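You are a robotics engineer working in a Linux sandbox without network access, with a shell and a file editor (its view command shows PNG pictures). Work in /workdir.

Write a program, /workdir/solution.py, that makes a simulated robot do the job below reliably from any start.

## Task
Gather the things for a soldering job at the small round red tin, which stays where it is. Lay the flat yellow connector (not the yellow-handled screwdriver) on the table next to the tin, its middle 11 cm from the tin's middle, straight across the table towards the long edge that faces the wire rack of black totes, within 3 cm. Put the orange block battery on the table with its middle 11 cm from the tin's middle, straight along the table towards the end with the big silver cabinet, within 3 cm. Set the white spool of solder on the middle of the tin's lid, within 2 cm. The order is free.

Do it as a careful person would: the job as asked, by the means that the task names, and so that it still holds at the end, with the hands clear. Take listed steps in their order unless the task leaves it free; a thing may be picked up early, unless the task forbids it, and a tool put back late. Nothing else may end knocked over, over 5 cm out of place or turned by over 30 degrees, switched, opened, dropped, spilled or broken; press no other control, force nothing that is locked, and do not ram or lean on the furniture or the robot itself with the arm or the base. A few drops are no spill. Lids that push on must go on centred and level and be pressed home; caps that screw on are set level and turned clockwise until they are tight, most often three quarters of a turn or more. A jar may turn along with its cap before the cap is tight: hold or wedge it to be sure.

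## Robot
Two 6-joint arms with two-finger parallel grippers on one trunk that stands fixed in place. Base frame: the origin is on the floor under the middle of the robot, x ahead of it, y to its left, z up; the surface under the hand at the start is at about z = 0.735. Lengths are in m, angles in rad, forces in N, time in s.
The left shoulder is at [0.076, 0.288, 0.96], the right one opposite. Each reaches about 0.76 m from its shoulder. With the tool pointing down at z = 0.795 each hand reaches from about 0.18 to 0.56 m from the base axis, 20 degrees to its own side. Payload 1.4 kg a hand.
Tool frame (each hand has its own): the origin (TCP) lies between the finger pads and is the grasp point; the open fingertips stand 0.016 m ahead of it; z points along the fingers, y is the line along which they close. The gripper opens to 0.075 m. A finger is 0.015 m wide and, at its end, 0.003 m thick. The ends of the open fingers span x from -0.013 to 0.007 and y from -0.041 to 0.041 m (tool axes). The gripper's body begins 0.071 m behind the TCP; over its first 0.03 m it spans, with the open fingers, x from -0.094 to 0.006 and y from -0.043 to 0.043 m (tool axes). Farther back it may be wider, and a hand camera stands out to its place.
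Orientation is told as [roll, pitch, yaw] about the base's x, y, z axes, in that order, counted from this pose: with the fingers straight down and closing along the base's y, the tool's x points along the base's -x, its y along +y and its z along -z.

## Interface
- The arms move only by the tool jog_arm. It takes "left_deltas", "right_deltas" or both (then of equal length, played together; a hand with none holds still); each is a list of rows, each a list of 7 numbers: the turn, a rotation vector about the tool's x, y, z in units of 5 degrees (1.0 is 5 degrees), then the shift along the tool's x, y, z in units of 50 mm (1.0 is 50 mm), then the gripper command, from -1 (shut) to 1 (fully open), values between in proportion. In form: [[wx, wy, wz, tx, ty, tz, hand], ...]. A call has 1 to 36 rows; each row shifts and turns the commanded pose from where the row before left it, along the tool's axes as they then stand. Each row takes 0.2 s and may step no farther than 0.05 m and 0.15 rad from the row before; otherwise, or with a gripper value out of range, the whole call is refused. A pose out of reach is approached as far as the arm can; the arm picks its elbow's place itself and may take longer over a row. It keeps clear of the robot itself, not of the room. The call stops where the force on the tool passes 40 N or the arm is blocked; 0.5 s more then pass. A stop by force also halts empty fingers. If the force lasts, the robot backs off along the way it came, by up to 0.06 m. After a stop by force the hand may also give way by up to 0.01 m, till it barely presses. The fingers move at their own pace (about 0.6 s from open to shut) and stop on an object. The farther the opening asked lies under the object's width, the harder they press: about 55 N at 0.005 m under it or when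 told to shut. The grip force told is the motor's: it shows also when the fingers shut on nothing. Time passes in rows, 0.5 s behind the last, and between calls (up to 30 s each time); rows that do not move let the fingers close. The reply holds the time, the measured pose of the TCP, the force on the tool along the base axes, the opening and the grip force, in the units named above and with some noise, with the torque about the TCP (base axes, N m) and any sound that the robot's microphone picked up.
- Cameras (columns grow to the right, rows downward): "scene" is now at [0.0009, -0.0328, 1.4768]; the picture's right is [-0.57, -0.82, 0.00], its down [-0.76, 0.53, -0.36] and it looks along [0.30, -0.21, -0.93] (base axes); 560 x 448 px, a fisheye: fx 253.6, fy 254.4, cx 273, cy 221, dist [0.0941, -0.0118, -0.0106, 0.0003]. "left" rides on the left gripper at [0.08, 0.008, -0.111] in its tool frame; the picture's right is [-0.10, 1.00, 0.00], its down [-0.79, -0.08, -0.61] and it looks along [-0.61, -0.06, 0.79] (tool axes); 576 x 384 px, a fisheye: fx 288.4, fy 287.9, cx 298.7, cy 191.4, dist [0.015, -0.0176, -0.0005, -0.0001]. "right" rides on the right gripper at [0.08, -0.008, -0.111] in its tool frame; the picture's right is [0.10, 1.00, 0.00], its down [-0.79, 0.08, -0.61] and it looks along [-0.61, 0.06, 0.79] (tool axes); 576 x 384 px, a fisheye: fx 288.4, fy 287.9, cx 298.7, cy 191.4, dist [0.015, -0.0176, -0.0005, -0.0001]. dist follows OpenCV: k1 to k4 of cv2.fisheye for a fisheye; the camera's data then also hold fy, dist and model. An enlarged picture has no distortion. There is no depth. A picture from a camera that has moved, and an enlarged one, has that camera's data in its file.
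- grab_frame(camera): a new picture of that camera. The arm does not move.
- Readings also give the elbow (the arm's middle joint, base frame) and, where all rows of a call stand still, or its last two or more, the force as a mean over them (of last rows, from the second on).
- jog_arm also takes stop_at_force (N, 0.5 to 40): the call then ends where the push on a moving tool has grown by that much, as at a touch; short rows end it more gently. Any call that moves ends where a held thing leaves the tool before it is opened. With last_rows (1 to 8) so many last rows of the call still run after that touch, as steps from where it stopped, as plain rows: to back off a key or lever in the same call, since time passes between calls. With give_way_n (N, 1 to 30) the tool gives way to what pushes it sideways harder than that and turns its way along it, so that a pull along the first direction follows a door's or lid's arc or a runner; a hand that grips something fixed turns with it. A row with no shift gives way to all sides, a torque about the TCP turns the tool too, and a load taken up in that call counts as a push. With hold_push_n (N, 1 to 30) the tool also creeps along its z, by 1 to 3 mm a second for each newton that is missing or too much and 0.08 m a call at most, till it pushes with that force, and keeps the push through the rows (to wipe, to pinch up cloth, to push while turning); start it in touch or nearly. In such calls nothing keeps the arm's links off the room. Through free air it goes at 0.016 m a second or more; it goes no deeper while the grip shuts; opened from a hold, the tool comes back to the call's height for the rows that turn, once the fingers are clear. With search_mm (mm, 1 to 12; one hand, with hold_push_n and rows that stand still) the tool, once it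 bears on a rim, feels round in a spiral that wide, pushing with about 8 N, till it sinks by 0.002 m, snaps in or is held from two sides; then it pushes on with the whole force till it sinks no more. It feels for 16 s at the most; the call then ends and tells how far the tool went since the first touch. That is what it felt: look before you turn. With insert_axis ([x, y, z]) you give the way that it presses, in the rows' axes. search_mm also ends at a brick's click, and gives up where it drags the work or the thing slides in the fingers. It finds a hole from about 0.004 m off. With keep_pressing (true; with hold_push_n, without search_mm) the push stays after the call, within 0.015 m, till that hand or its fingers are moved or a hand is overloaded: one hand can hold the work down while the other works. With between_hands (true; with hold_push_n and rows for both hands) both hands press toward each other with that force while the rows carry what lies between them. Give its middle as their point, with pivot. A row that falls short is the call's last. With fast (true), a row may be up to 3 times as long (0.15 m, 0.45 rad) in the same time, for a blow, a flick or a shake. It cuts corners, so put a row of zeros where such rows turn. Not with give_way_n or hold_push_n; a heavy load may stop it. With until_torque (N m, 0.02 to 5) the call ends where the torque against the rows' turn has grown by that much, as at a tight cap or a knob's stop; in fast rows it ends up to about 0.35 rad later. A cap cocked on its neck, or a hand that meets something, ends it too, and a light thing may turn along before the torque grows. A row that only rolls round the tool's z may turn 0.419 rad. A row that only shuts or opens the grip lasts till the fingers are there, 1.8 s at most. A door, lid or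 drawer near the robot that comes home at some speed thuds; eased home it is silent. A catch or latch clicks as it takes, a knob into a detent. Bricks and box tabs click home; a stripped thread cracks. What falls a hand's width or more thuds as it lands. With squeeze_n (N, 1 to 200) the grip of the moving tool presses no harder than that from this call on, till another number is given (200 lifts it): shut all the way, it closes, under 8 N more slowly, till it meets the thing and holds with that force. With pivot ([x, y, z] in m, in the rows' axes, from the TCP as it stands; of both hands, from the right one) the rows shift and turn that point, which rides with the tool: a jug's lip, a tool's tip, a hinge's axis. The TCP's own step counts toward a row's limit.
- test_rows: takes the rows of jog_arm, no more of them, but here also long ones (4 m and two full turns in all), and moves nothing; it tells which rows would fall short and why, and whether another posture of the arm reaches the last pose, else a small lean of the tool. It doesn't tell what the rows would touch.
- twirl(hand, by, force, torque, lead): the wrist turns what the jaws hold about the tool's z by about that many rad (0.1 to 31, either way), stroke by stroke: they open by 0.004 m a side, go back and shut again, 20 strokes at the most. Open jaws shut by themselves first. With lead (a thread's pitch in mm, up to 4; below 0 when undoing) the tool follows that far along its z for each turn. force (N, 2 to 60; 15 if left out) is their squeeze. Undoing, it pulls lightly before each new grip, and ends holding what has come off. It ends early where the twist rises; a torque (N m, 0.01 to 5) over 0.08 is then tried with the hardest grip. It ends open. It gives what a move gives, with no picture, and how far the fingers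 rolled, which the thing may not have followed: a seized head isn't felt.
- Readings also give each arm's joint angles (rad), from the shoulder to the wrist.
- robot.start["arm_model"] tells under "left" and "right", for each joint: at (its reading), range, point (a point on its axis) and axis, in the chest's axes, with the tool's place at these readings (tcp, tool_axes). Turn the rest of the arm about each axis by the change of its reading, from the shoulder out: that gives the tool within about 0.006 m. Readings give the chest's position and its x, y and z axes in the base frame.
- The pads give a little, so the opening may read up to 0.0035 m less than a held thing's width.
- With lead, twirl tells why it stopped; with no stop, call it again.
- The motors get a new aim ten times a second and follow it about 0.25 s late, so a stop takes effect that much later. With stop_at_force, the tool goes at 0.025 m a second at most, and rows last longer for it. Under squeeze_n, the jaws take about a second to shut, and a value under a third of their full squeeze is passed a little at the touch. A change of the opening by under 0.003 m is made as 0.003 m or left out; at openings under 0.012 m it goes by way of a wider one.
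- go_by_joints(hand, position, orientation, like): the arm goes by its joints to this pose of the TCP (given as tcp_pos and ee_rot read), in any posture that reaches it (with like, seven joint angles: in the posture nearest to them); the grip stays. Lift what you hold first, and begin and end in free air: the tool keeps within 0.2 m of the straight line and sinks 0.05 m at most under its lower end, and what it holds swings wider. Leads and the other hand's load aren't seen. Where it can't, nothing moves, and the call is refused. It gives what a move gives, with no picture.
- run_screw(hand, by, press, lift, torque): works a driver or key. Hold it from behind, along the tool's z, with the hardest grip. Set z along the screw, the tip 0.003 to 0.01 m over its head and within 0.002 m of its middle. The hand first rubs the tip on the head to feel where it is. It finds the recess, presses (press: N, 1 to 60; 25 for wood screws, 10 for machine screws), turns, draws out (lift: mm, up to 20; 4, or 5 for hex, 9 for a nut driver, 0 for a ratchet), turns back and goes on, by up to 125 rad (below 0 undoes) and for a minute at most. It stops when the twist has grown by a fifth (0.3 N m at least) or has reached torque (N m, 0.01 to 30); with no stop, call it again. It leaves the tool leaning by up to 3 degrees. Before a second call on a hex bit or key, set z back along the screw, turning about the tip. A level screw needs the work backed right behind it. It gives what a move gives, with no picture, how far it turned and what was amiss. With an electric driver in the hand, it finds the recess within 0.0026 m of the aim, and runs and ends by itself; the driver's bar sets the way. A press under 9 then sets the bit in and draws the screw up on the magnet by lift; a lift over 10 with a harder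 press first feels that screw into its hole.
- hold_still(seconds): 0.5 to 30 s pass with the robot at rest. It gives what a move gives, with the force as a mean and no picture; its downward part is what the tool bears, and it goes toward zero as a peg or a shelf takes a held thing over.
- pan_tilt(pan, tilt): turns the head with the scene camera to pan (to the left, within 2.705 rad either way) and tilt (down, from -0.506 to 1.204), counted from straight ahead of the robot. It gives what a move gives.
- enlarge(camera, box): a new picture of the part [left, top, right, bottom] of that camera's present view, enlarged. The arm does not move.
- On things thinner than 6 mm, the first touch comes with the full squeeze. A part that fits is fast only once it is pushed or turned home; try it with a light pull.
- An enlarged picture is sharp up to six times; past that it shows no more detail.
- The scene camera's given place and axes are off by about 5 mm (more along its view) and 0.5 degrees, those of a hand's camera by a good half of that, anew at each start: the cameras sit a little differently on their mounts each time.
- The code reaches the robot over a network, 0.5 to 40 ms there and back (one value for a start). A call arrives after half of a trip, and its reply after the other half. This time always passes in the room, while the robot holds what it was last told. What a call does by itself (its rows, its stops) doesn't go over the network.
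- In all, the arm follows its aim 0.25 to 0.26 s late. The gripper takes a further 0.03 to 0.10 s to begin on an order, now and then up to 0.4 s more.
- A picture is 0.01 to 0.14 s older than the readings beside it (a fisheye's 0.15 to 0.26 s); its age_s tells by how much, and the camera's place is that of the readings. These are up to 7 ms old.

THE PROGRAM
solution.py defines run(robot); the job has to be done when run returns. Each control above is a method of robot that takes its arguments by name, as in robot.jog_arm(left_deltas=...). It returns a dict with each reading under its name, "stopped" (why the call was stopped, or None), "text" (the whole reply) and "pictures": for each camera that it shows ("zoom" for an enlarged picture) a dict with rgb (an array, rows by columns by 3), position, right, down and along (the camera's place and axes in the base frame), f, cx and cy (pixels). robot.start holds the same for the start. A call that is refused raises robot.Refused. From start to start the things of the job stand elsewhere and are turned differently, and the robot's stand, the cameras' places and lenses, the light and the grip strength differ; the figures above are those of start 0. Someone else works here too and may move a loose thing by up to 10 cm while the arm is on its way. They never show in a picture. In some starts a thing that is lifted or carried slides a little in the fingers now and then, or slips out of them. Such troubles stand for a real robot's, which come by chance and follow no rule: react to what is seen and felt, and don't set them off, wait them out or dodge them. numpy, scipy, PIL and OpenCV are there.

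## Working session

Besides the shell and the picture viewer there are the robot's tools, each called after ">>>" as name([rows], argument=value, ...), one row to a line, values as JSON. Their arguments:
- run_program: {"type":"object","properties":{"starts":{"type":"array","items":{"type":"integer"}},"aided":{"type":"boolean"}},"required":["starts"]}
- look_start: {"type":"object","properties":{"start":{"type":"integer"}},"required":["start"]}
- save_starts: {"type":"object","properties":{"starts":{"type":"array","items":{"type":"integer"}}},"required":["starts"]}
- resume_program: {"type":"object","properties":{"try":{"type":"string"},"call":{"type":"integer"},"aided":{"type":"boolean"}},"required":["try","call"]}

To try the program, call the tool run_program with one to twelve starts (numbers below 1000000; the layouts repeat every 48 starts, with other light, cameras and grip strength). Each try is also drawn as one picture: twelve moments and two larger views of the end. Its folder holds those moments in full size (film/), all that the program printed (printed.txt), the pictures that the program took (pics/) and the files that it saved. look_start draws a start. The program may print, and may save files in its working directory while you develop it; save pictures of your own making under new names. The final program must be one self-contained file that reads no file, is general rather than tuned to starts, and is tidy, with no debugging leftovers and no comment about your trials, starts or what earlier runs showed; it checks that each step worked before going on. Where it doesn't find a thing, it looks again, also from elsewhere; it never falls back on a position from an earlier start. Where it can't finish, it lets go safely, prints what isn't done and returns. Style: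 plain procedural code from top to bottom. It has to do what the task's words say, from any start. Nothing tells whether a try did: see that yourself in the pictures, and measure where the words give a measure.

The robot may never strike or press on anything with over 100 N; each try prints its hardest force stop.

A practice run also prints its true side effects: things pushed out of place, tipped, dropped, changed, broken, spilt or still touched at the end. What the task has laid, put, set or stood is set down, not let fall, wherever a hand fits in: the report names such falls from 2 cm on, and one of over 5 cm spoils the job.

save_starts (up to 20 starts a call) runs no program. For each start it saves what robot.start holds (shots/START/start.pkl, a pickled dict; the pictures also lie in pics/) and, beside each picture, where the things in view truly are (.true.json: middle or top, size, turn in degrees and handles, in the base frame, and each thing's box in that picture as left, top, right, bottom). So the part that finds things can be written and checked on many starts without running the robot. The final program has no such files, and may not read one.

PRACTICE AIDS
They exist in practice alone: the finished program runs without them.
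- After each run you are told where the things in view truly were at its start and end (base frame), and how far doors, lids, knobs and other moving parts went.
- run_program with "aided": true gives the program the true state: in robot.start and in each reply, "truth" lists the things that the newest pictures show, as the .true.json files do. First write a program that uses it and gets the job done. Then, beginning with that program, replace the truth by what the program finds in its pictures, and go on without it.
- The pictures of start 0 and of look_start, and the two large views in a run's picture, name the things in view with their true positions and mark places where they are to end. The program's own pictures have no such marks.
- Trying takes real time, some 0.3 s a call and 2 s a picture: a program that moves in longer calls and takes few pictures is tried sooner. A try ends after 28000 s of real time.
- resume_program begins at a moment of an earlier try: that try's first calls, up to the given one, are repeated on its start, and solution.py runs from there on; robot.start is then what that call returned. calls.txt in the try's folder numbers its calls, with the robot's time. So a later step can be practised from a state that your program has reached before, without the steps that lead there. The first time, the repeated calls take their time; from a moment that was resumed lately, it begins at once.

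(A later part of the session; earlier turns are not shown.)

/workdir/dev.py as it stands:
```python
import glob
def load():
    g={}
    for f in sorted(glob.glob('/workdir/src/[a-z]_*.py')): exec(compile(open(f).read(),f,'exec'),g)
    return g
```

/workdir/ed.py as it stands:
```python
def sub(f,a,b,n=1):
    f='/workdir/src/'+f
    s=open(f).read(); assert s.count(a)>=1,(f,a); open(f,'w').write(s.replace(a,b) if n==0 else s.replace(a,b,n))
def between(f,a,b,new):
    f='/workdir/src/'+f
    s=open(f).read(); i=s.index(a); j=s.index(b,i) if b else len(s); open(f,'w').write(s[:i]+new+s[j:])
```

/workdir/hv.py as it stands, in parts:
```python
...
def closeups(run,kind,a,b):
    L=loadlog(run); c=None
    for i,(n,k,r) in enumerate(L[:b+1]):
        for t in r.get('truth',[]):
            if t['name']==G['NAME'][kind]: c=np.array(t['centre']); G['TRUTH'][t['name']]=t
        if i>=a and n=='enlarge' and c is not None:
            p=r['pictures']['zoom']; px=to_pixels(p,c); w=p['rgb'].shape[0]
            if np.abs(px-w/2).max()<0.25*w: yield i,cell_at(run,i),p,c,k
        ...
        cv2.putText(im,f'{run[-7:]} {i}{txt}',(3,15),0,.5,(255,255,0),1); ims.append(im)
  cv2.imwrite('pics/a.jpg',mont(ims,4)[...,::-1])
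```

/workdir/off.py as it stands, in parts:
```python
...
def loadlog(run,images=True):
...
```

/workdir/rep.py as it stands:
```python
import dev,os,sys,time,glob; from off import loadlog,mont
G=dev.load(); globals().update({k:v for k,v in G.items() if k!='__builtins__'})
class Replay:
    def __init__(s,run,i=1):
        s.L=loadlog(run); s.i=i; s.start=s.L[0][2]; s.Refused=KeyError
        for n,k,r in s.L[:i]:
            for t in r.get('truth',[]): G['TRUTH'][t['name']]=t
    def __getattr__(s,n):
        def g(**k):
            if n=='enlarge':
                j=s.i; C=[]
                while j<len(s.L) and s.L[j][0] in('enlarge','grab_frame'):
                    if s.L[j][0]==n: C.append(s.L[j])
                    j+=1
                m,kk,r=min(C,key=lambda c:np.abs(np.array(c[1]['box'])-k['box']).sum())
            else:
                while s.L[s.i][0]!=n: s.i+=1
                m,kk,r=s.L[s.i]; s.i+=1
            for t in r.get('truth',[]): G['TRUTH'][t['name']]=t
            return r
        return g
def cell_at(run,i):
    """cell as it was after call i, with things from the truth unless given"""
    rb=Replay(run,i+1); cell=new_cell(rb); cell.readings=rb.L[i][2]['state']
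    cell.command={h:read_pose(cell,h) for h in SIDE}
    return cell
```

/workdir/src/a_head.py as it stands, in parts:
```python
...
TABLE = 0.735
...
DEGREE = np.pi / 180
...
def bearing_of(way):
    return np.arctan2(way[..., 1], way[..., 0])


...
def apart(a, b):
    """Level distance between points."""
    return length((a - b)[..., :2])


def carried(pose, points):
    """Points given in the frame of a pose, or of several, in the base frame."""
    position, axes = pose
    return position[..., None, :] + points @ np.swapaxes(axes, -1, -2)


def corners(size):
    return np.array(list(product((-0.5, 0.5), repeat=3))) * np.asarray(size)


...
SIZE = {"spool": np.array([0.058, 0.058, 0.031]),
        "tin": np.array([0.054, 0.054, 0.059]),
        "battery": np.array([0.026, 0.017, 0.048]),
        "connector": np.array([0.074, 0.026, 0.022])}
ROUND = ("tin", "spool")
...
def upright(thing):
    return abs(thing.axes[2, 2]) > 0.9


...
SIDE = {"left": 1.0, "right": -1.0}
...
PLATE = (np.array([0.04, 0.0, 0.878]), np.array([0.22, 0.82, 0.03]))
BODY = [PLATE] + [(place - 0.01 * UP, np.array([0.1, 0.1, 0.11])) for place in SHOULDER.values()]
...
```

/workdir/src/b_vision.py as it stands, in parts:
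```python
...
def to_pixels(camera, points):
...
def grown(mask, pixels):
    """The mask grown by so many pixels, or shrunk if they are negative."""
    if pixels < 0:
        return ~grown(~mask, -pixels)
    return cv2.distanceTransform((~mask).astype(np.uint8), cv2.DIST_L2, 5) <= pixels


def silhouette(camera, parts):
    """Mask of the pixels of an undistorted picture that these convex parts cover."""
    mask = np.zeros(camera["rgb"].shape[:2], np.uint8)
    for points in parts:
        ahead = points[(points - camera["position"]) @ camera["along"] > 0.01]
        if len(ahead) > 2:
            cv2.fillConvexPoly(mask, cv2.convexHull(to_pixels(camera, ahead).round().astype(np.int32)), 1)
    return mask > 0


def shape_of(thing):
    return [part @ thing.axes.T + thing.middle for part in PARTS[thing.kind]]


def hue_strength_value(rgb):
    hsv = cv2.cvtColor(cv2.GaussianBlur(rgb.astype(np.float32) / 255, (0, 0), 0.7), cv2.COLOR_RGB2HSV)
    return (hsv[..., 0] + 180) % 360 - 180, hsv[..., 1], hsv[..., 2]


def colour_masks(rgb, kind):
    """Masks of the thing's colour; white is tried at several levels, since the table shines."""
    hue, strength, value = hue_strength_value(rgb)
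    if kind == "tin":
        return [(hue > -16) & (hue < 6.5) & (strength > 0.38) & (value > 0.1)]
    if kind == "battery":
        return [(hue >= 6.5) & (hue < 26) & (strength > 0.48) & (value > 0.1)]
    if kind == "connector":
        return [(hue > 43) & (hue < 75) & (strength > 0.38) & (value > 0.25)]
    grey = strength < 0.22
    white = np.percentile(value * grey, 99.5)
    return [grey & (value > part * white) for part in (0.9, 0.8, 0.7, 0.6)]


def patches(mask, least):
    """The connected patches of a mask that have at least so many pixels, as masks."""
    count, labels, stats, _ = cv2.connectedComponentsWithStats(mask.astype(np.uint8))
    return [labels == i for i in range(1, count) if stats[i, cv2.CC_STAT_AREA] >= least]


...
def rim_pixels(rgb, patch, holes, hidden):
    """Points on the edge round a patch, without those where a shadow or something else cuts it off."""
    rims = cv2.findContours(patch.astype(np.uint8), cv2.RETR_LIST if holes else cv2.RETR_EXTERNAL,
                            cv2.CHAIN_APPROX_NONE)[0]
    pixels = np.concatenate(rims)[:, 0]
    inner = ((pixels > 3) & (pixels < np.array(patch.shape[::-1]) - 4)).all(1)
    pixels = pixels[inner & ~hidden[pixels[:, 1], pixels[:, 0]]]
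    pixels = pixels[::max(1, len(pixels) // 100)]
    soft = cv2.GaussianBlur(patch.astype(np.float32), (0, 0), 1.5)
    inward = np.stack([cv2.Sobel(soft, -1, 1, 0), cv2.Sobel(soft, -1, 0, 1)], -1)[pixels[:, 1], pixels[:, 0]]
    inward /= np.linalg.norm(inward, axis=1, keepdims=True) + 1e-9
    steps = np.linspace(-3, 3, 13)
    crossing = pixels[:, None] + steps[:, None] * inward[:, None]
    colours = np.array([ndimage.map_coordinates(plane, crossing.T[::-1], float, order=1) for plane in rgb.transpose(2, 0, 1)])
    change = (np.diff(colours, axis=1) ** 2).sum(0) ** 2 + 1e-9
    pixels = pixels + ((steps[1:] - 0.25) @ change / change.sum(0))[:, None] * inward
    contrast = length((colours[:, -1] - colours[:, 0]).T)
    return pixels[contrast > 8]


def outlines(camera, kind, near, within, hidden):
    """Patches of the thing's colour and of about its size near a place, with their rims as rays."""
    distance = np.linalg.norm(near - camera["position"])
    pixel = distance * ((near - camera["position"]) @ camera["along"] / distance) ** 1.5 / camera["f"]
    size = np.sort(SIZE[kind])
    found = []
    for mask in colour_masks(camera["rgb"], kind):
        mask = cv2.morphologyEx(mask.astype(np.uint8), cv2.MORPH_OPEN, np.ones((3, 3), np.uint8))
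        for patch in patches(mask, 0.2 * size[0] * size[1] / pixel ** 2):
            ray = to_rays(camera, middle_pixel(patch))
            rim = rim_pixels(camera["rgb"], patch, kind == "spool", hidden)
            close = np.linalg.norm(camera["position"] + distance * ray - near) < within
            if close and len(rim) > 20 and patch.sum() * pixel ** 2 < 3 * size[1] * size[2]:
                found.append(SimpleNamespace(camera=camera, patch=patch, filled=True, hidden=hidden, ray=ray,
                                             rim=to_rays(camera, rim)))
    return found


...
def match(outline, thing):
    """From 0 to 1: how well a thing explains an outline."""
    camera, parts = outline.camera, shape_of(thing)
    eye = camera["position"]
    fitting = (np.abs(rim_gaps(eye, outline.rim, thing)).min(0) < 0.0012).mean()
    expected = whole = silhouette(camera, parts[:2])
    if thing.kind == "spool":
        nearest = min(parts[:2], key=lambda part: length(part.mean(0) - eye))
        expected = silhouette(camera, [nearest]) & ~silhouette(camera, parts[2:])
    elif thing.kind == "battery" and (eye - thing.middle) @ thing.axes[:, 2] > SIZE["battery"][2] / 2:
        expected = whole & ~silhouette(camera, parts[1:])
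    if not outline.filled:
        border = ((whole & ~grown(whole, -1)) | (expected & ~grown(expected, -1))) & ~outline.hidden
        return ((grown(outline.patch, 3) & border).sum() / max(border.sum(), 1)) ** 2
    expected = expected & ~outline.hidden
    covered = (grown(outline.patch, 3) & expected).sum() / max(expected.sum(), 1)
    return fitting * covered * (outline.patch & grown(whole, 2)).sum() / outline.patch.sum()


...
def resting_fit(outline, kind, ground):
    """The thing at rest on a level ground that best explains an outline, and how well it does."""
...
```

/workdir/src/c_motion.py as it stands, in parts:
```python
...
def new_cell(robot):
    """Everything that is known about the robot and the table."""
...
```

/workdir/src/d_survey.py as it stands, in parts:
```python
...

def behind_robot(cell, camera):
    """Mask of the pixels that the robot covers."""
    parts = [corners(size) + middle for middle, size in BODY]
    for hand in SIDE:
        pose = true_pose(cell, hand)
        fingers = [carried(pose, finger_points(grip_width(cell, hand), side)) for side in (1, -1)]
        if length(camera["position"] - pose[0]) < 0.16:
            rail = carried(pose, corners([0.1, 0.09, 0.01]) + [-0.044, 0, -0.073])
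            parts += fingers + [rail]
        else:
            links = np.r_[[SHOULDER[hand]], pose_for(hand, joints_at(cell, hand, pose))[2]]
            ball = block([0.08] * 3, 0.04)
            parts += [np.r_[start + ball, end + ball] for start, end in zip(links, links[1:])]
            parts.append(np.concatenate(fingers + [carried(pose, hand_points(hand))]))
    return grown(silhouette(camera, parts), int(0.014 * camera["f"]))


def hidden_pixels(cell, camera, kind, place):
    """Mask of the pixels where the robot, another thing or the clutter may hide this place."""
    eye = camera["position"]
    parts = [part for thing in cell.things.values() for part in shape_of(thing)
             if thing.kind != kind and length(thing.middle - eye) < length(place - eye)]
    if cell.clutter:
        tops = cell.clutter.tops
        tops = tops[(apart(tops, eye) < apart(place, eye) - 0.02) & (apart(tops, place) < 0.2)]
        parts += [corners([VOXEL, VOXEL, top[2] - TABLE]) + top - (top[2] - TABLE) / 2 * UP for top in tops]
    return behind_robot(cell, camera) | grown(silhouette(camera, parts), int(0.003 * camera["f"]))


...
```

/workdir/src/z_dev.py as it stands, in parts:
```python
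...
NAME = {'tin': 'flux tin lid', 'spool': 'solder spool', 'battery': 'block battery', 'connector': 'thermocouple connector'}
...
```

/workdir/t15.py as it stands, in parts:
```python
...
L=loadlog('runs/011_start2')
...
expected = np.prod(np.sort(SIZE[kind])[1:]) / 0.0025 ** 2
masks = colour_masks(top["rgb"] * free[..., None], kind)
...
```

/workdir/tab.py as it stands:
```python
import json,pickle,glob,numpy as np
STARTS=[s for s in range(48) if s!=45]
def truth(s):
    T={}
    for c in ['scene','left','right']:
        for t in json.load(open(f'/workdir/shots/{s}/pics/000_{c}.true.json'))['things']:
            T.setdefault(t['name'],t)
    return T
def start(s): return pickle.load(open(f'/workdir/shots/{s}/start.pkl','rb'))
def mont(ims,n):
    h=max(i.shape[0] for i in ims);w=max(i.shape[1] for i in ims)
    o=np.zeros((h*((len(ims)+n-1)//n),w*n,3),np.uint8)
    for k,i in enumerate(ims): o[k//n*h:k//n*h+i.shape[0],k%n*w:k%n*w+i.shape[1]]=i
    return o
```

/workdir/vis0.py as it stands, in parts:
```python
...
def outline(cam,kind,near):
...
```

>>> run_program(starts=[66,80,91,94,61,53,55,71,78,92,81,84], aided=true)

```text
start 66: the program ran to its end; ended at 44 s after 40 calls; force stops 0; side effects: none; picture: runs/014_start66/film.png
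truly, at the start (base frame, m): thermocouple connector middle [0.752, 0.095, 0.746], turned -104.0 degrees; work table top [0.59, -0.1, 0.735], turned -90.0 degrees; block battery middle [0.47, 0.123, 0.759], turned -94.0 degrees; solder spool middle [0.192, -0.049, 0.75], turned -87.0 degrees; flux tin lid middle [0.41, 0.0, 0.788], turned -90.0 degrees; laptop lid middle [0.408, 0.567, 0.871], turned to 107.0 degrees (shut 0.0, open 135.0); flux tin middle [0.41, 0.0, 0.763], turned -90.0 degrees; blower stand middle [0.187, 0.589, 0.948], turned -90.0 degrees; blower lead middle [0.097, 0.667, 1.007]; splice connector middle [0.325, 0.42, 0.74], turned -70.0 degrees; inline regulator middle [0.097, 0.667, 0.863], turned -90.0 degrees; rubber grommet middle [0.379, 0.375, 0.738], turned -90.0 degrees; motor connector middle [0.525, -0.214, 0.745], turned -90.0 degrees; usb cable middle [0.461, 0.425, 0.737]; regulator lead middle [0.097, 0.667, 0.75]; usb plug middle [0.416, 0.694, 0.738], turned 80.0 degrees
truly, at the end (base frame, m): thermocouple connector middle [0.752, 0.095, 0.746], turned -104.0 degrees; work table top [0.59, -0.1, 0.735], turned -90.0 degrees; block battery middle [0.47, 0.123, 0.759], turned -94.0 degrees; solder spool middle [0.192, -0.049, 0.75], turned -87.0 degrees; flux tin lid middle [0.41, 0.0, 0.788], turned -90.0 degrees
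truly, parts that move: laptop lid turns from 0 (shut) to 135 (open) degrees: 107 at the start, 107 to 107 on the way, 107 at the end

start 80: the simulator could not run this start; take another

start 91: the program ran to its end; ended at 43 s after 41 calls; force stops 0; side effects: none; picture: runs/014_start91/film.png
truly, at the start (base frame, m): thermocouple connector middle [0.701, 0.115, 0.746], turned -104.0 degrees; work table top [0.59, -0.1, 0.735], turned -90.0 degrees; block battery middle [0.461, 0.113, 0.759], turned -155.0 degrees; solder spool middle [0.371, -0.185, 0.75], turned 177.0 degrees; flux tin lid middle [0.41, 0.0, 0.788], turned -90.0 degrees; flux tin middle [0.41, 0.0, 0.763], turned -90.0 degrees; rubber grommet middle [0.379, 0.375, 0.738], turned -90.0 degrees; splice connector middle [0.325, 0.42, 0.74], turned -70.0 degrees; data plug middle [0.526, 0.335, 0.739], turned -90.0 degrees; motor connector middle [0.525, -0.214, 0.745], turned -90.0 degrees; power adapter middle [0.606, 0.152, 0.749], turned 60.0 degrees; usb cable middle [0.461, 0.425, 0.737]; blower rotor middle [0.225, 0.542, 1.144], turned to 0.0 degrees (shut 0.0, open 360.0); stepper motor middle [0.63, 0.045, 0.764], turned -80.0 degrees; laptop lid middle [0.408, 0.567, 0.871], turned to 107.0 degrees (shut 0.0, open 135.0)
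truly, at the end (base frame, m): thermocouple connector middle [0.701, 0.115, 0.746], turned -104.0 degrees; work table top [0.59, -0.1, 0.735], turned -90.0 degrees; block battery middle [0.461, 0.113, 0.759], turned -155.0 degrees; solder spool middle [0.371, -0.185, 0.75], turned 177.0 degrees; flux tin lid middle [0.41, 0.0, 0.788], turned -90.0 degrees
truly, parts that move: blower rotor turns from 0 (shut) to 360 (open) degrees: 0 at the start, 0 to 0 on the way, 0 at the end; laptop lid turns from 0 (shut) to 135 (open) degrees: 107 at the start, 107 to 107 on the way, 107 at the end

start 94: the program ran to its end; ended at 42 s after 39 calls; force stops 0; side effects: none; picture: runs/014_start94/film.png
truly, at the start (base frame, m): thermocouple connector middle [0.724, 0.081, 0.746], turned -104.0 degrees; work table top [0.59, -0.1, 0.735], turned -90.0 degrees; block battery middle [0.521, 0.111, 0.759], turned -141.0 degrees; solder spool middle [0.29, -0.2, 0.75], turned 64.0 degrees; flux tin lid middle [0.41, 0.0, 0.788], turned -90.0 degrees; flux tin middle [0.41, 0.0, 0.763], turned -90.0 degrees; motor connector middle [0.525, -0.214, 0.745], turned -90.0 degrees; power adapter middle [0.606, 0.152, 0.749], turned 60.0 degrees; rubber grommet middle [0.379, 0.375, 0.738], turned -90.0 degrees; data plug middle [0.526, 0.335, 0.739], turned -90.0 degrees; stepper motor middle [0.63, 0.045, 0.764], turned -80.0 degrees; splice connector middle [0.325, 0.42, 0.74], turned -70.0 degrees; usb plug middle [0.658, 0.21, 0.738], turned -80.0 degrees; usb cable middle [0.461, 0.425, 0.737]; screwdriver middle [0.639, -0.303, 0.747], turned -160.0 degrees; carton lid middle [0.624, -0.452, 0.77], turned to -0.0 degrees (shut 0.0, open 150.0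)
truly, at the end (base frame, m): thermocouple connector middle [0.724, 0.081, 0.746], turned -104.0 degrees; work table top [0.59, -0.1, 0.735], turned -90.0 degrees; block battery middle [0.521, 0.111, 0.759], turned -141.0 degrees; solder spool middle [0.29, -0.2, 0.75], turned 64.0 degrees; flux tin lid middle [0.41, 0.0, 0.788], turned -90.0 degrees
truly, parts that move: carton lid turns from 0 (shut) to 150 (open) degrees: -0 at the start, -0 to -0 on the way, -0 at the end

start 61: the program ran to its end; ended at 47 s after 36 calls; force stops 0; side effects: none; picture: runs/014_start61/film.png
truly, at the start (base frame, m): thermocouple connector middle [0.69, 0.518, 0.746], turned -59.0 degrees; work table top [0.735, 0.24, 0.735], turned -45.0 degrees; block battery middle [0.487, 0.21, 0.759], turned -61.0 degrees; solder spool middle [0.429, -0.066, 0.75], turned -140.0 degrees; flux tin lid middle [0.537, 0.184, 0.788], turned -45.0 degrees; laptop lid middle [0.135, 0.583, 0.871], turned to 107.0 degrees (shut 0.0, open 135.0); laptop middle [0.251, 0.687, 0.744], turned -48.0 degrees; usb cable middle [0.273, 0.52, 0.737]; data plug middle [0.382, 0.503, 0.739], turned -45.0 degrees; rubber grommet middle [0.25, 0.427, 0.738], turned -45.0 degrees; splice connector middle [0.18, 0.421, 0.74], turned -25.0 degrees; laptop power button middle [0.076, 0.731, 0.754], slid to -0.0 (shut 0.0, open 0.002); usb plug middle [0.05, 0.679, 0.738], turned 125.0 degrees; blower stand middle [-0.037, 0.443, 0.948], turned -45.0 degrees; blower rotor middle [0.023, 0.436, 1.144], turned to 0.0 degrees (shut 0.0, open 360.0); usb plug middle [0.564, 0.508, 0.738], turned -35.0 degrees
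truly, at the end (base frame, m): thermocouple connector middle [0.69, 0.518, 0.746], turned -59.0 degrees; work table top [0.735, 0.24, 0.735], turned -45.0 degrees; block battery middle [0.487, 0.21, 0.759], turned -61.0 degrees; solder spool middle [0.429, -0.066, 0.75], turned -140.0 degrees; flux tin lid middle [0.537, 0.184, 0.788], turned -45.0 degrees
truly, parts that move: laptop lid turns from 0 (shut) to 135 (open) degrees: 107 at the start, 107 to 107 on the way, 107 at the end; laptop power button slides from 0 (shut) to 2 (open) mm: -0 at the start, -0 to -0 on the way, -0 at the end; blower rotor turns from 0 (shut) to 360 (open) degrees: 0 at the start, 0 to 0 on the way, 0 at the end

start 53: the program ran to its end; ended at 47 s after 39 calls; force stops 0; side effects: none; picture: runs/014_start53/film.png
truly, at the start (base frame, m): thermocouple connector middle [0.523, 0.549, 0.746], turned -59.0 degrees; work table top [0.559, 0.276, 0.735], turned -45.0 degrees; block battery middle [0.252, 0.29, 0.759], turned -155.0 degrees; solder spool middle [0.33, 0.121, 0.75], turned 50.0 degrees; flux tin lid middle [0.361, 0.219, 0.788], turned -45.0 degrees; data plug middle [0.206, 0.538, 0.739], turned -45.0 degrees; usb cable middle [0.096, 0.555, 0.737]; laptop lid middle [-0.042, 0.618, 0.871], turned to 107.0 degrees (shut 0.0, open 135.0); flux tin middle [0.361, 0.219, 0.763], turned -45.0 degrees; laptop middle [0.074, 0.722, 0.744], turned -48.0 degrees; usb plug middle [0.387, 0.543, 0.738], turned -35.0 degrees; power adapter middle [0.391, 0.465, 0.749], turned 105.0 degrees; blower rotor middle [-0.153, 0.472, 1.144], turned to 0.0 degrees (shut 0.0, open 360.0); stepper motor middle [0.484, 0.407, 0.764], turned -35.0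 degrees; motor connector middle [0.593, 0.149, 0.745], turned -45.0 degrees; blower stand middle [-0.214, 0.478, 0.948], turned -45.0 degrees
truly, at the end (base frame, m): thermocouple connector middle [0.523, 0.549, 0.746], turned -59.0 degrees; work table top [0.559, 0.276, 0.735], turned -45.0 degrees; block battery middle [0.252, 0.29, 0.759], turned -155.0 degrees; solder spool middle [0.33, 0.121, 0.75], turned 50.0 degrees; flux tin lid middle [0.361, 0.219, 0.788], turned -45.0 degrees
truly, parts that move: laptop lid turns from 0 (shut) to 135 (open) degrees: 107 at the start, 107 to 107 on the way, 107 at the end; blower rotor turns from 0 (shut) to 360 (open) degrees: 0 at the start, 0 to 0 on the way, 0 at the end

start 55: the program ran to its end; ended at 49 s after 38 calls; force stops 0; side effects: none; picture: runs/014_start55/film.png
truly, at the start (base frame, m): thermocouple connector middle [0.491, 0.586, 0.746], turned -59.0 degrees; work table top [0.523, 0.311, 0.735], turned -45.0 degrees; block battery middle [0.235, 0.294, 0.759], turned -79.0 degrees; solder spool middle [0.272, 0.052, 0.75], turned 175.0 degrees; flux tin lid middle [0.325, 0.255, 0.788], turned -45.0 degrees; data plug middle [0.17, 0.574, 0.739], turned -45.0 degrees; usb cable middle [0.06, 0.591, 0.737]; usb plug middle [0.351, 0.579, 0.738], turned -35.0 degrees; laptop lid middle [-0.077, 0.654, 0.871], turned to 107.0 degrees (shut 0.0, open 135.0); power adapter middle [0.356, 0.501, 0.749], turned 105.0 degrees; laptop middle [0.038, 0.758, 0.744], turned -48.0 degrees; rubber grommet middle [0.038, 0.498, 0.738], turned -45.0 degrees; flux tin middle [0.325, 0.255, 0.763], turned -45.0 degrees; stepper motor middle [0.449, 0.442, 0.764], turned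 -35.0 degrees; motor connector middle [0.558, 0.185, 0.745], turned -45.0 degrees; usb plug middle [-0.162, 0.749, 0.738], turned 125.0 degrees
truly, at the end (base frame, m): thermocouple connector middle [0.491, 0.586, 0.746], turned -59.0 degrees; work table top [0.523, 0.311, 0.735], turned -45.0 degrees; block battery middle [0.235, 0.294, 0.759], turned -79.0 degrees; solder spool middle [0.272, 0.052, 0.75], turned 175.0 degrees; flux tin lid middle [0.325, 0.255, 0.788], turned -45.0 degrees
truly, parts that move: laptop lid turns from 0 (shut) to 135 (open) degrees: 107 at the start, 107 to 107 on the way, 107 at the end; blower rotor turns from 0 (shut) to 360 (open) degrees: 0 at the start, 0 to 0 on the way, 0 at the end

start 71: the program ran to its end; ended at 47 s after 40 calls; force stops 0; side effects: none; picture: runs/014_start71/film.png
truly, at the start (base frame, m): thermocouple connector middle [0.583, 0.559, 0.746], turned -59.0 degrees; work table top [0.594, 0.311, 0.735], turned -45.0 degrees; block battery middle [0.299, 0.438, 0.759], turned 16.0 degrees; solder spool middle [0.392, 0.038, 0.75], turned -125.0 degrees; flux tin lid middle [0.396, 0.255, 0.788], turned -45.0 degrees; laptop lid middle [-0.006, 0.654, 0.871], turned to 107.0 degrees (shut 0.0, open 135.0); usb cable middle [0.131, 0.591, 0.737]; data plug middle [0.241, 0.573, 0.739], turned -45.0 degrees; flux tin middle [0.396, 0.255, 0.763], turned -45.0 degrees; blower rotor middle [-0.118, 0.507, 1.144], turned to 0.0 degrees (shut 0.0, open 360.0); laptop middle [0.109, 0.758, 0.744], turned -48.0 degrees; power adapter middle [0.427, 0.5, 0.749], turned 105.0 degrees; usb plug middle [0.422, 0.579, 0.738], turned -35.0 degrees; blower stand middle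 [-0.178, 0.513, 0.948], turned -45.0 degrees; usb plug middle [-0.091, 0.749, 0.738], turned 125.0 degrees; motor connector middle [0.629, 0.185, 0.745], turned -45.0 degrees
truly, at the end (base frame, m): thermocouple connector middle [0.583, 0.559, 0.746], turned -59.0 degrees; work table top [0.594, 0.311, 0.735], turned -45.0 degrees; block battery middle [0.299, 0.438, 0.759], turned 16.0 degrees; solder spool middle [0.392, 0.038, 0.75], turned -125.0 degrees; flux tin lid middle [0.396, 0.255, 0.788], turned -45.0 degrees
truly, parts that move: laptop lid turns from 0 (shut) to 135 (open) degrees: 107 at the start, 107 to 107 on the way, 107 at the end; blower rotor turns from 0 (shut) to 360 (open) degrees: 0 at the start, 0 to 0 on the way, 0 at the end

start 78: the program ran to its end; ended at 45 s after 37 calls; force stops 0; side effects: none; picture: runs/014_start78/film.png
truly, at the start (base frame, m): thermocouple connector middle [0.56, 0.573, 0.746], turned -59.0 degrees; work table top [0.559, 0.346, 0.735], turned -45.0 degrees; block battery middle [0.185, 0.393, 0.759], turned 28.0 degrees; solder spool middle [0.294, 0.13, 0.75], turned 123.0 degrees; flux tin lid middle [0.361, 0.29, 0.788], turned -45.0 degrees; flux tin middle [0.361, 0.29, 0.763], turned -45.0 degrees; power adapter middle [0.391, 0.536, 0.749], turned 105.0 degrees; stepper motor middle [0.484, 0.477, 0.764], turned -35.0 degrees; data plug middle [0.206, 0.609, 0.739], turned -45.0 degrees; rubber grommet middle [0.073, 0.533, 0.738], turned -45.0 degrees; usb plug middle [0.387, 0.614, 0.738], turned -35.0 degrees; usb cable middle [0.096, 0.626, 0.737]; motor connector middle [0.593, 0.22, 0.745], turned -45.0 degrees; laptop lid middle [-0.042, 0.689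, 0.871], turned to 107.0 degrees (shut 0.0, open 135.0)
truly, at the end (base frame, m): thermocouple connector middle [0.56, 0.573, 0.746], turned -59.0 degrees; work table top [0.559, 0.346, 0.735], turned -45.0 degrees; block battery middle [0.185, 0.393, 0.759], turned 28.0 degrees; solder spool middle [0.294, 0.13, 0.75], turned 123.0 degrees; flux tin lid middle [0.361, 0.29, 0.788], turned -45.0 degrees
truly, parts that move: laptop lid turns from 0 (shut) to 135 (open) degrees: 107 at the start, 107 to 107 on the way, 107 at the end

start 92: the program ran to its end; ended at 44 s after 38 calls; force stops 0; side effects: none; picture: runs/014_start92/film.png
truly, at the start (base frame, m): thermocouple connector middle [0.491, 0.507, 0.746], turned -59.0 degrees; work table top [0.559, 0.276, 0.735], turned -45.0 degrees; block battery middle [0.266, 0.348, 0.759], turned -47.0 degrees; solder spool middle [0.25, -0.018, 0.75], turned 66.0 degrees; flux tin lid middle [0.361, 0.219, 0.788], turned -45.0 degrees; laptop lid middle [-0.042, 0.618, 0.871], turned to 107.0 degrees (shut 0.0, open 135.0); data plug middle [0.205, 0.538, 0.739], turned -45.0 degrees; usb cable middle [0.096, 0.555, 0.737]; rubber grommet middle [0.073, 0.462, 0.738], turned -45.0 degrees; flux tin middle [0.361, 0.219, 0.763], turned -45.0 degrees; laptop middle [0.074, 0.722, 0.744], turned -48.0 degrees; power adapter middle [0.391, 0.465, 0.749], turned 105.0 degrees; usb plug middle [0.387, 0.543, 0.738], turned -35.0 degrees; motor connector middle [0.593, 0.149, 0.745], turned -45.0 degrees; stepper motor middle [0.484, 0.407, 0.764], turned -35.0 degrees; blower stand middle [-0.214, 0.478, 0.948], turned -45.0 degrees
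truly, at the end (base frame, m): thermocouple connector middle [0.491, 0.507, 0.746], turned -59.0 degrees; work table top [0.559, 0.276, 0.735], turned -45.0 degrees; block battery middle [0.266, 0.348, 0.759], turned -47.0 degrees; solder spool middle [0.25, -0.018, 0.75], turned 66.0 degrees; flux tin lid middle [0.361, 0.219, 0.788], turned -45.0 degrees
truly, parts that move: laptop lid turns from 0 (shut) to 135 (open) degrees: 107 at the start, 107 to 107 on the way, 107 at the end

start 81: the program ran to its end; ended at 41 s after 37 calls; force stops 0; side effects: none; picture: runs/014_start81/film.png
truly, at the start (base frame, m): thermocouple connector middle [0.226, -0.03, 0.746], turned 76.0 degrees; work table top [0.41, 0.15, 0.735], turned 90.0 degrees; block battery middle [0.623, -0.089, 0.759], turned 148.0 degrees; solder spool middle [0.636, 0.242, 0.75], turned 69.0 degrees; flux tin lid middle [0.59, 0.05, 0.788], turned 90.0 degrees; power adapter middle [0.395, -0.102, 0.749], turned -120.0 degrees; stepper motor middle [0.37, 0.005, 0.764], turned 100.0 degrees; usb plug middle [0.342, -0.161, 0.738], turned 100.0 degrees; screwdriver middle [0.361, 0.352, 0.747], turned 20.0 degrees; motor connector middle [0.475, 0.264, 0.745], turned 90.0 degrees; data plug middle [0.474, -0.285, 0.739], turned 90.0 degrees; flux tin middle [0.59, 0.05, 0.763], turned 90.0 degrees; carton lid middle [0.376, 0.502, 0.77], turned to -0.0 degrees (shut 0.0, open 150.0); small carton middle [0.362, 0.502, 0.753], turned 90.0 degrees; usb cable middle [0.54, -0.375, 0.737]; rubber grommet middle [0.621, -0.325, 0.738], turned 90.0 degrees
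truly, at the end (base frame, m): thermocouple connector middle [0.226, -0.03, 0.746], turned 76.0 degrees; work table top [0.41, 0.15, 0.735], turned 90.0 degrees; block battery middle [0.623, -0.089, 0.759], turned 148.0 degrees; solder spool middle [0.636, 0.242, 0.75], turned 69.0 degrees; flux tin lid middle [0.59, 0.05, 0.788], turned 90.0 degrees
truly, parts that move: carton lid turns from 0 (shut) to 150 (open) degrees: -0 at the start, -0 to -0 on the way, -0 at the end; blower rotor turns from 0 (shut) to 360 (open) degrees: 0 at the start, 0 to 0 on the way, 0 at the end

start 84: the program ran to its end; ended at 43 s after 40 calls; force stops 0; side effects: none; picture: runs/014_start84/film.png
truly, at the start (base frame, m): thermocouple connector middle [0.312, -0.072, 0.746], turned 76.0 degrees; work table top [0.46, 0.1, 0.735], turned 90.0 degrees; block battery middle [0.593, -0.176, 0.759], turned 103.0 degrees; solder spool middle [0.727, 0.005, 0.75], turned -162.0 degrees; flux tin lid middle [0.64, 0.0, 0.788], turned 90.0 degrees; usb plug middle [0.392, -0.211, 0.738], turned 100.0 degrees; power adapter middle [0.445, -0.152, 0.749], turned -120.0 degrees; stepper motor middle [0.42, -0.045, 0.764], turned 100.0 degrees; data plug middle [0.524, -0.335, 0.739], turned 90.0 degrees; screwdriver middle [0.411, 0.302, 0.747], turned 20.0 degrees; motor connector middle [0.525, 0.214, 0.745], turned 90.0 degrees; flux tin middle [0.64, 0.0, 0.763], turned 90.0 degrees; usb cable middle [0.59, -0.425, 0.737]; rubber grommet middle [0.671, -0.375, 0.738], turned 90.0 degrees; laptop middle [0.487, -0.558, 0.744], turned 87.0 degrees
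truly, at the end (base frame, m): thermocouple connector middle [0.312, -0.072, 0.746], turned 76.0 degrees; work table top [0.46, 0.1, 0.735], turned 90.0 degrees; block battery middle [0.593, -0.176, 0.759], turned 103.0 degrees; solder spool middle [0.727, 0.005, 0.75], turned -162.0 degrees; flux tin lid middle [0.64, 0.0, 0.788], turned 90.0 degrees
```

```bash
cd /workdir && grep -h "STOP\|rack" runs/014_*/notes.txt | cut -c1-120; grep -H "hint" runs/014_*/notes.txt | grep -v " \[0\] " | cut -c1-100
cat > t17.py <<'E'
# evaluate close-ups of the data runs: python t17.py [kind] 
from rep import *
import sys
kinds=sys.argv[1].split(',') if len(sys.argv)>1 else list(SIZE)
ims=[]; stats={}
def tile(p,hid,ol,th,c,txt):
    im=p['rgb'].copy(); im[hid]=im[hid]*.8+np.array([0,0,50])
    if th:
        for part in shape_of(th): cv2.polylines(im,[cv2.convexHull(to_pixels(p,part).round().astype(np.int32))],True,(255,0,255),1)
        for q in to_pixels(p,p['position']+ol.rim): cv2.circle(im,tuple(map(int,q.round())),1,(0,255,0),-1)
    q=to_pixels(p,c).round().astype(int).clip(110,len(im)-110); im=im[q[1]-110:q[1]+110,q[0]-110:q[0]+110].copy()
    cv2.putText(im,txt,(3,15),0,.45,(255,255,0),1); return im
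for run in sorted(glob.glob('runs/*/data.pkl')):
    run=os.path.dirname(run); data,T=pickle.load(open(run+'/data.pkl','rb')); L=loadlog(run)
    cell=new_cell(Replay(run)); 
    for i,kind,place,real,rank in data:
        if kind not in kinds: continue
        cell.readings=L[i][2]['state']; p=L[i][2]['pictures']['zoom']; hid=hidden_pixels(cell,p,kind,place)
        best=max([(*resting_fit(ol,kind,TABLE),ol) for ol in outlines(p,kind,place,.08,hid)],key=lambda f:f[0],default=(0,None,None))
        sc,th,ol=best; t=T[NAME[kind]]; c=np.array(t['centre'])
        if not real and th and apart(th.middle,c)<.03: continue
        stats.setdefault((kind,real),[]).append(round(float(sc),2))
        dy=(bearing_of(th.axes[:,0])/DEGREE-t['yaw']-(90 if kind=='connector' else 0)+90)%180-90 if th and kind not in ROUND else 0
        if (real and (sc<.85 or abs(dy)>12 or not upright(th))) or (not real and sc>.5):
            print(len(ims),run[5:],i,kind,'real' if real else 'FALSE',round(sc,2),th and (th.middle-c)[:2]*1000,round(dy),th and upright(th))
            ims.append(tile(p,hid,ol,th,c if real else th.middle,f'{len(ims)} {"" if real else "F"} {sc:.2f}'))
for k,v in stats.items(): print(k,len(v),sorted(v)[:12] if k[1] else sorted(v)[::-1][:12])
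if ims: cv2.imwrite('pics/a.jpg',mont(ims[:24],6)[...,::-1])
E
time python t17.py
```

```text
[19] rack 44.8 [np.int64(5692), np.int64(0)]
[19] rack 44.8 [np.int64(5811), np.int64(0)]
[19] rack 44.5 [np.int64(5430), np.int64(0)]
[18] rack 0.0 [np.int64(5136), np.int64(0)]
[19] rack 45.5 [np.int64(5636), np.int64(0)]
[19] rack 45.0 [np.int64(6047), np.int64(0)]
[19] rack 0.0 [np.int64(0), np.int64(10322)]
[19] rack 0.5 [np.int64(0), np.int64(9163)]
[19] rack 0.2 [np.int64(5520), np.int64(0)]
[19] rack 45.0 [np.int64(5781), np.int64(0)]
[18] rack 179.2 [np.int64(0), np.int64(5311)]
runs/014_start53/notes.txt:[28] hint connector -0.05 [1] 3
runs/014_start53/notes.txt:[38] hint connector 0.8 [1] 3
runs/014_start55/notes.txt:[29] hint connector 0.06 [1] 2
runs/014_start55/notes.txt:[33] hint spool -0.8 [1] 12
runs/014_start55/notes.txt:[38] hint connector -0.8 [] 1
runs/014_start61/notes.txt:[21] hint spool -0.26 [1] 12
runs/014_start61/notes.txt:[30] hint spool 0.8 [2] 12
runs/014_start61/notes.txt:[35] hint connector 0.8 [1] 2
runs/014_start66/notes.txt:[20] hint spool 0.58 [2] 12
runs/014_start66/notes.txt:[29] hint connector 0.58 [1] 2
runs/014_start66/notes.txt:[33] hint spool -0.8 [2] 12
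runs/014_start66/notes.txt:[39] hint connector -0.8 [1] 2
runs/014_start71/notes.txt:[21] hint spool -0.03 [2] 12
runs/014_start71/notes.txt:[29] hint connector -0.03 [1] 2
runs/014_start71/notes.txt:[33] hint spool 0.8 [3] 12
runs/014_start71/notes.txt:[35] hint tin 0.8 [1] 3
runs/014_start78/notes.txt:[21] hint spool 0.07 [1] 12
runs/014_start78/notes.txt:[27] hint battery 0.07 [1] 2
runs/014_start78/notes.txt:[29] hint connector 0.07 [1] 2
runs/014_start78/notes.txt:[37] hint battery -0.8 [] 0
runs/014_start78/notes.txt:[37] hint connector -0.8 [] 1
runs/014_start81/notes.txt:[21] hint spool -0.52 [1] 12
runs/014_start81/notes.txt:[24] hint tin -0.52 [1] 2
runs/014_start81/notes.txt:[27] hint connector -0.52 [1] 2
runs/014_start81/notes.txt:[31] hint spool 0.8 [2] 12
runs/014_start81/notes.txt:[36] hint connector 0.8 [1] 2
runs/014_start84/notes.txt:[21] hint spool 0.59 [1] 12
runs/014_start84/notes.txt:[30] hint connector 0.59 [1] 2
runs/014_start84/notes.txt:[34] hint spool -0.8 [3] 12
runs/014_start84/notes.txt:[39] hint connector -0.8 [1] 2
runs/014_start91/notes.txt:[21] hint spool 0.6 [3] 12
runs/014_start91/notes.txt:[27] hint battery 0.6 [1] 3
runs/014_start91/notes.txt:[30] hint connector 0.6 [1] 2
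runs/014_start91/notes.txt:[34] hint spool -0.8 [2] 12
runs/014_start91/notes.txt:[38] hint battery -0.8 [1] 5
runs/014_start91/notes.txt:[40] hint connector -0.8 [1] 2
runs/014_start92/notes.txt:[28] hint connector -0.05 [1] 2
runs/014_start92/notes.txt:[37] hint connector 0.8 [1] 3
runs/014_start94/notes.txt:[20] hint spool -0.59 [1] 12
runs/014_start94/notes.txt:[26] hint battery -0.59 [1] 2
runs/014_start94/notes.txt:[28] hint connector -0.59 [1] 2
runs/014_start94/notes.txt:[32] hint spool 0.8 [1] 12
runs/014_start94/notes.txt:[38] hint connector 0.8 [1] 2
0 014_start55 27 battery real 0.83 [ 1.4 -1.8] 0 True
1 014_start78 27 battery real 0.39 [9.5 5.7] 43 True
2 014_start81 31 spool real 0.82 [-8.  -4.4] 0 True
('spool', True) 22 [0.82, 0.86, 0.98, 1.0, 1.0, 1.0, 1.0, 1.0, 1.0, 1.0, 1.0, 1.0]
('spool', False) 33 [0.34, 0.33, 0.32, 0.32, 0.3, 0.3, 0.28, 0.28, 0.26, 0.24, 0.24, 0.24]
('tin', True) 22 [0.94, 0.94, 0.95, 0.95, 0.96, 0.96, 0.96, 0.96, 0.96, 0.97, 0.97, 0.97]
('tin', False) 30 [0.13, 0.12, 0.1, 0.1, 0.09, 0.09, 0.09, 0.09, 0.09, 0.01, 0.01, 0.0]
('battery', True) 21 [0.39, 0.83, 0.89, 0.93, 0.93, 0.98, 0.98, 0.98, 0.99, 0.99, 0.99, 0.99]
('connector', True) 20 [0.88, 0.93, 0.96, 0.99, 1.0, 1.0, 1.0, 1.0, 1.0, 1.0, 1.0, 1.0]
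('connector', False) 23 [0.46, 0.45, 0.33, 0.32, 0.27, 0.27, 0.27, 0.27, 0.27, 0.26, 0.25, 0.25]
('battery', False) 14 [0.0, 0.0, 0.0, 0.0, 0.0, 0.0, 0.0, 0.0, 0.0, 0.0, 0.0, 0.0]
real	0m39.839s
user	0m40.031s
sys	0m0.374s
```

View /workdir/pics/a.jpg

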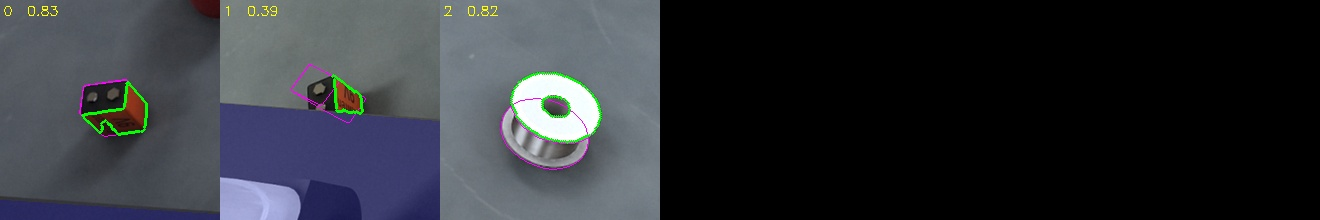

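```bash
cd /workdir && python - <<'E'
from ed import *
sub('b_vision.py','''    """Masks of the thing's colour; white is tried at several levels, since the table shines."""''','''    """Masks of the thing's colour. Glare and shade call for several levels."""''')
sub('b_vision.py','''        return [(hue > 43) & (hue < 75) & (strength > 0.38) & (value > 0.25)]
''','''        yellow = (hue > 43) & (hue < 75) & (strength > 0.38) & (value > 0.25)
        return [yellow, yellow | (hue > 52) & (hue < 75) & (strength > 0.1) & (value > 0.75)]
''')
sub('b_vision.py','''def patches(''','''def with_black_cap(rgb, orange, hidden):
    """Masks of the battery as a whole; from straight above, its cap is all that shows."""
    value = hue_strength_value(rgb)[2]
    darks = [(value < part * np.median(value[~hidden])) & ~hidden for part in (0.4, 0.6) if not hidden.all()]
    return [ndimage.binary_fill_holes(grown(grown(orange | dark, 2), -2)) for dark in darks]


def snapped(camera, mask):
    """The mask grown or shrunk a little, so that it just covers the edge that the picture shows there."""
    if mask.all() or not mask.any():
        return mask
    reach = int(0.03 * camera["f"])
    beyond = (ndimage.distance_transform_edt(~mask) - ndimage.distance_transform_edt(mask)).round()
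    steepness = ndimage.gaussian_gradient_magnitude(np.log(camera["rgb"].mean(-1) + 10), 2)
    shifts = np.unique(beyond[np.abs(beyond) < reach])
    return beyond < shifts[np.argmax(ndimage.median(steepness, beyond, shifts))] + 4


def patches(''')
sub('b_vision.py','''    pixels = pixels[inner & ~hidden[pixels[:, 1], pixels[:, 0]]]
''','''    pixels = pixels[inner & ~grown(hidden, 2)[pixels[:, 1], pixels[:, 0]]]
''')
sub('b_vision.py','''    found = []
    for mask in colour_masks(camera["rgb"], kind):
''','''    found, masks = [], colour_masks(camera["rgb"], kind)
    if kind == "battery":
        masks += with_black_cap(camera["rgb"], masks[0], hidden)
    for mask in masks:
''')
sub('b_vision.py','''    expected = expected & ~outline.hidden
    covered = (grown(outline.patch, 3) & expected).sum() / max(expected.sum(), 1)
    return fitting * covered * (outline.patch & grown(whole, 2)).sum() / outline.patch.sum()
''','''    covered = max(share(grown(outline.patch, 3), part & ~outline.hidden) for part in (expected, whole))
    return fitting * covered * share(grown(whole, 2), outline.patch)
''')
sub('b_vision.py','''        return ((grown(outline.patch, 3) & border).sum() / max(border.sum(), 1)) ** 2
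''','''        return share(grown(outline.patch, 3), border) ** 2
''')
sub('b_vision.py','''def silhouette(''','''def share(mask, region):
    """The part of a region that a mask covers."""
    return (mask & region).sum() / max(region.sum(), 1)


def silhouette(''')
between('d_survey.py','def behind_robot(','    for hand in SIDE:','''def behind_plate(camera):
    middle, size = PLATE
    return silhouette(camera, [middle + size * np.array(list(product(*[np.linspace(-0.5, 0.5, 30)] * 2, [0.5])))])


def behind_arms(cell, camera):
    parts = [corners(size) + middle for middle, size in BODY[1:]]
''')
sub('d_survey.py','''def hidden_pixels(''','''def behind_robot(cell, camera):
    """Mask of the pixels that the robot may cover."""
    return behind_arms(cell, camera) | grown(behind_plate(camera), int(0.014 * camera["f"]))


def hidden_pixels(''')
sub('d_survey.py','''    return behind_robot(cell, camera) | grown(silhouette(camera, parts), int(0.003 * camera["f"]))
''','''    return (behind_arms(cell, camera) | snapped(camera, behind_plate(camera))
            | grown(silhouette(camera, parts), int(0.003 * camera["f"])))
''')
E
python hv.py connector 012_start1:19-37 >/dev/null; cp pics/a.jpg pics/b.jpg; python hv.py connector 012_start1:19-37; python hv.py battery 012_start30:19-40; python hv.py spool 012_start7:180-230|grep -v False;  time python t17.py
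```

```text
012_start1 26 [306, 181, 398, 273] 0.42 [-14.2  -8.1] -14 True hue 57.0 sat 0.65
012_start1 26 [306, 181, 398, 273] 1.0 [-14.3  -8. ] -14 True hue 59.8 sat 0.35
012_start1 31 [69, 221, 161, 313] 0.33 [-8.1  6.9] -15 True hue 56.4 sat 0.72
012_start1 31 [69, 221, 161, 313] 1.0 [-7.9  7. ] -14 True hue 59.6 sat 0.37
012_start1 34 [366, 209, 458, 301] 0.42 [-11.3 -11. ] -14 True hue 57.0 sat 0.63
012_start1 34 [366, 209, 458, 301] 1.0 [-11.2 -11. ] -14 True hue 59.7 sat 0.36
012_start30 22 [102, 290, 194, 382] 1.0 [3.2 4.5] 28 True hue 12.5 sat 0.76
012_start30 22 [102, 290, 194, 382] 0.56 [12.  12.6] 63 True hue 11.2 sat 0.61
012_start30 22 [102, 290, 194, 382] 0.41 [10.7  5.5] 78 False hue -1.0 sat 0.12
012_start30 32 [193, 240, 285, 332] 0.98 [ 1.  11.4] 117 True hue 11.8 sat 0.70
012_start30 32 [193, 240, 285, 332] 0.59 [1.9 2.5] -122 False hue 10.6 sat 0.18
012_start30 32 [193, 240, 285, 332] 0.5 [3.2 2.9] 63 True hue -2.2 sat 0.11
012_start7 191 [209, 303, 301, 395] 0.14 [24.7 -5.1] 6 True hue -27.4 sat 0.03
012_start7 191 [209, 303, 301, 395] 0.14 [24.7 -5.3] 7 True hue -26.5 sat 0.03
012_start7 191 [209, 303, 301, 395] 0.15 [24.7 -5.2] -8 True hue -25.9 sat 0.03
012_start7 202 [135, 322, 227, 414] 0.1 [ 18.2 -10.9] -5 True hue -35.3 sat 0.02
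012_start7 229 [274, 312, 366, 404] 0.11 [26.2  0.7] 14 True hue -35.2 sat 0.02
0 014_start81 31 spool real 0.82 [-8.  -4.4] 0 True
('spool', True) 22 [0.82, 0.86, 0.98, 1.0, 1.0, 1.0, 1.0, 1.0, 1.0, 1.0, 1.0, 1.0]
('spool', False) 33 [0.34, 0.34, 0.33, 0.32, 0.32, 0.3, 0.3, 0.28, 0.25, 0.24, 0.24, 0.24]
('tin', True) 22 [0.94, 0.94, 0.95, 0.95, 0.96, 0.96, 0.96, 0.96, 0.96, 0.97, 0.97, 0.97]
('tin', False) 30 [0.13, 0.12, 0.1, 0.1, 0.09, 0.09, 0.09, 0.09, 0.09, 0.01, 0.0, 0.0]
('battery', True) 21 [0.89, 0.93, 0.93, 0.97, 0.98, 0.98, 0.98, 0.99, 0.99, 0.99, 0.99, 0.99]
('connector', True) 20 [0.88, 0.92, 0.93, 0.99, 1.0, 1.0, 1.0, 1.0, 1.0, 1.0, 1.0, 1.0]
('connector', False) 23 [0.46, 0.45, 0.33, 0.32, 0.3, 0.27, 0.27, 0.27, 0.27, 0.26, 0.25, 0.25]
('battery', False) 14 [0.11, 0.04, 0.04, 0.04, 0.0, 0.0, 0.0, 0.0, 0.0, 0.0, 0.0, 0.0]
real	1m20.015s
user	1m19.678s
sys	0m0.626s
```

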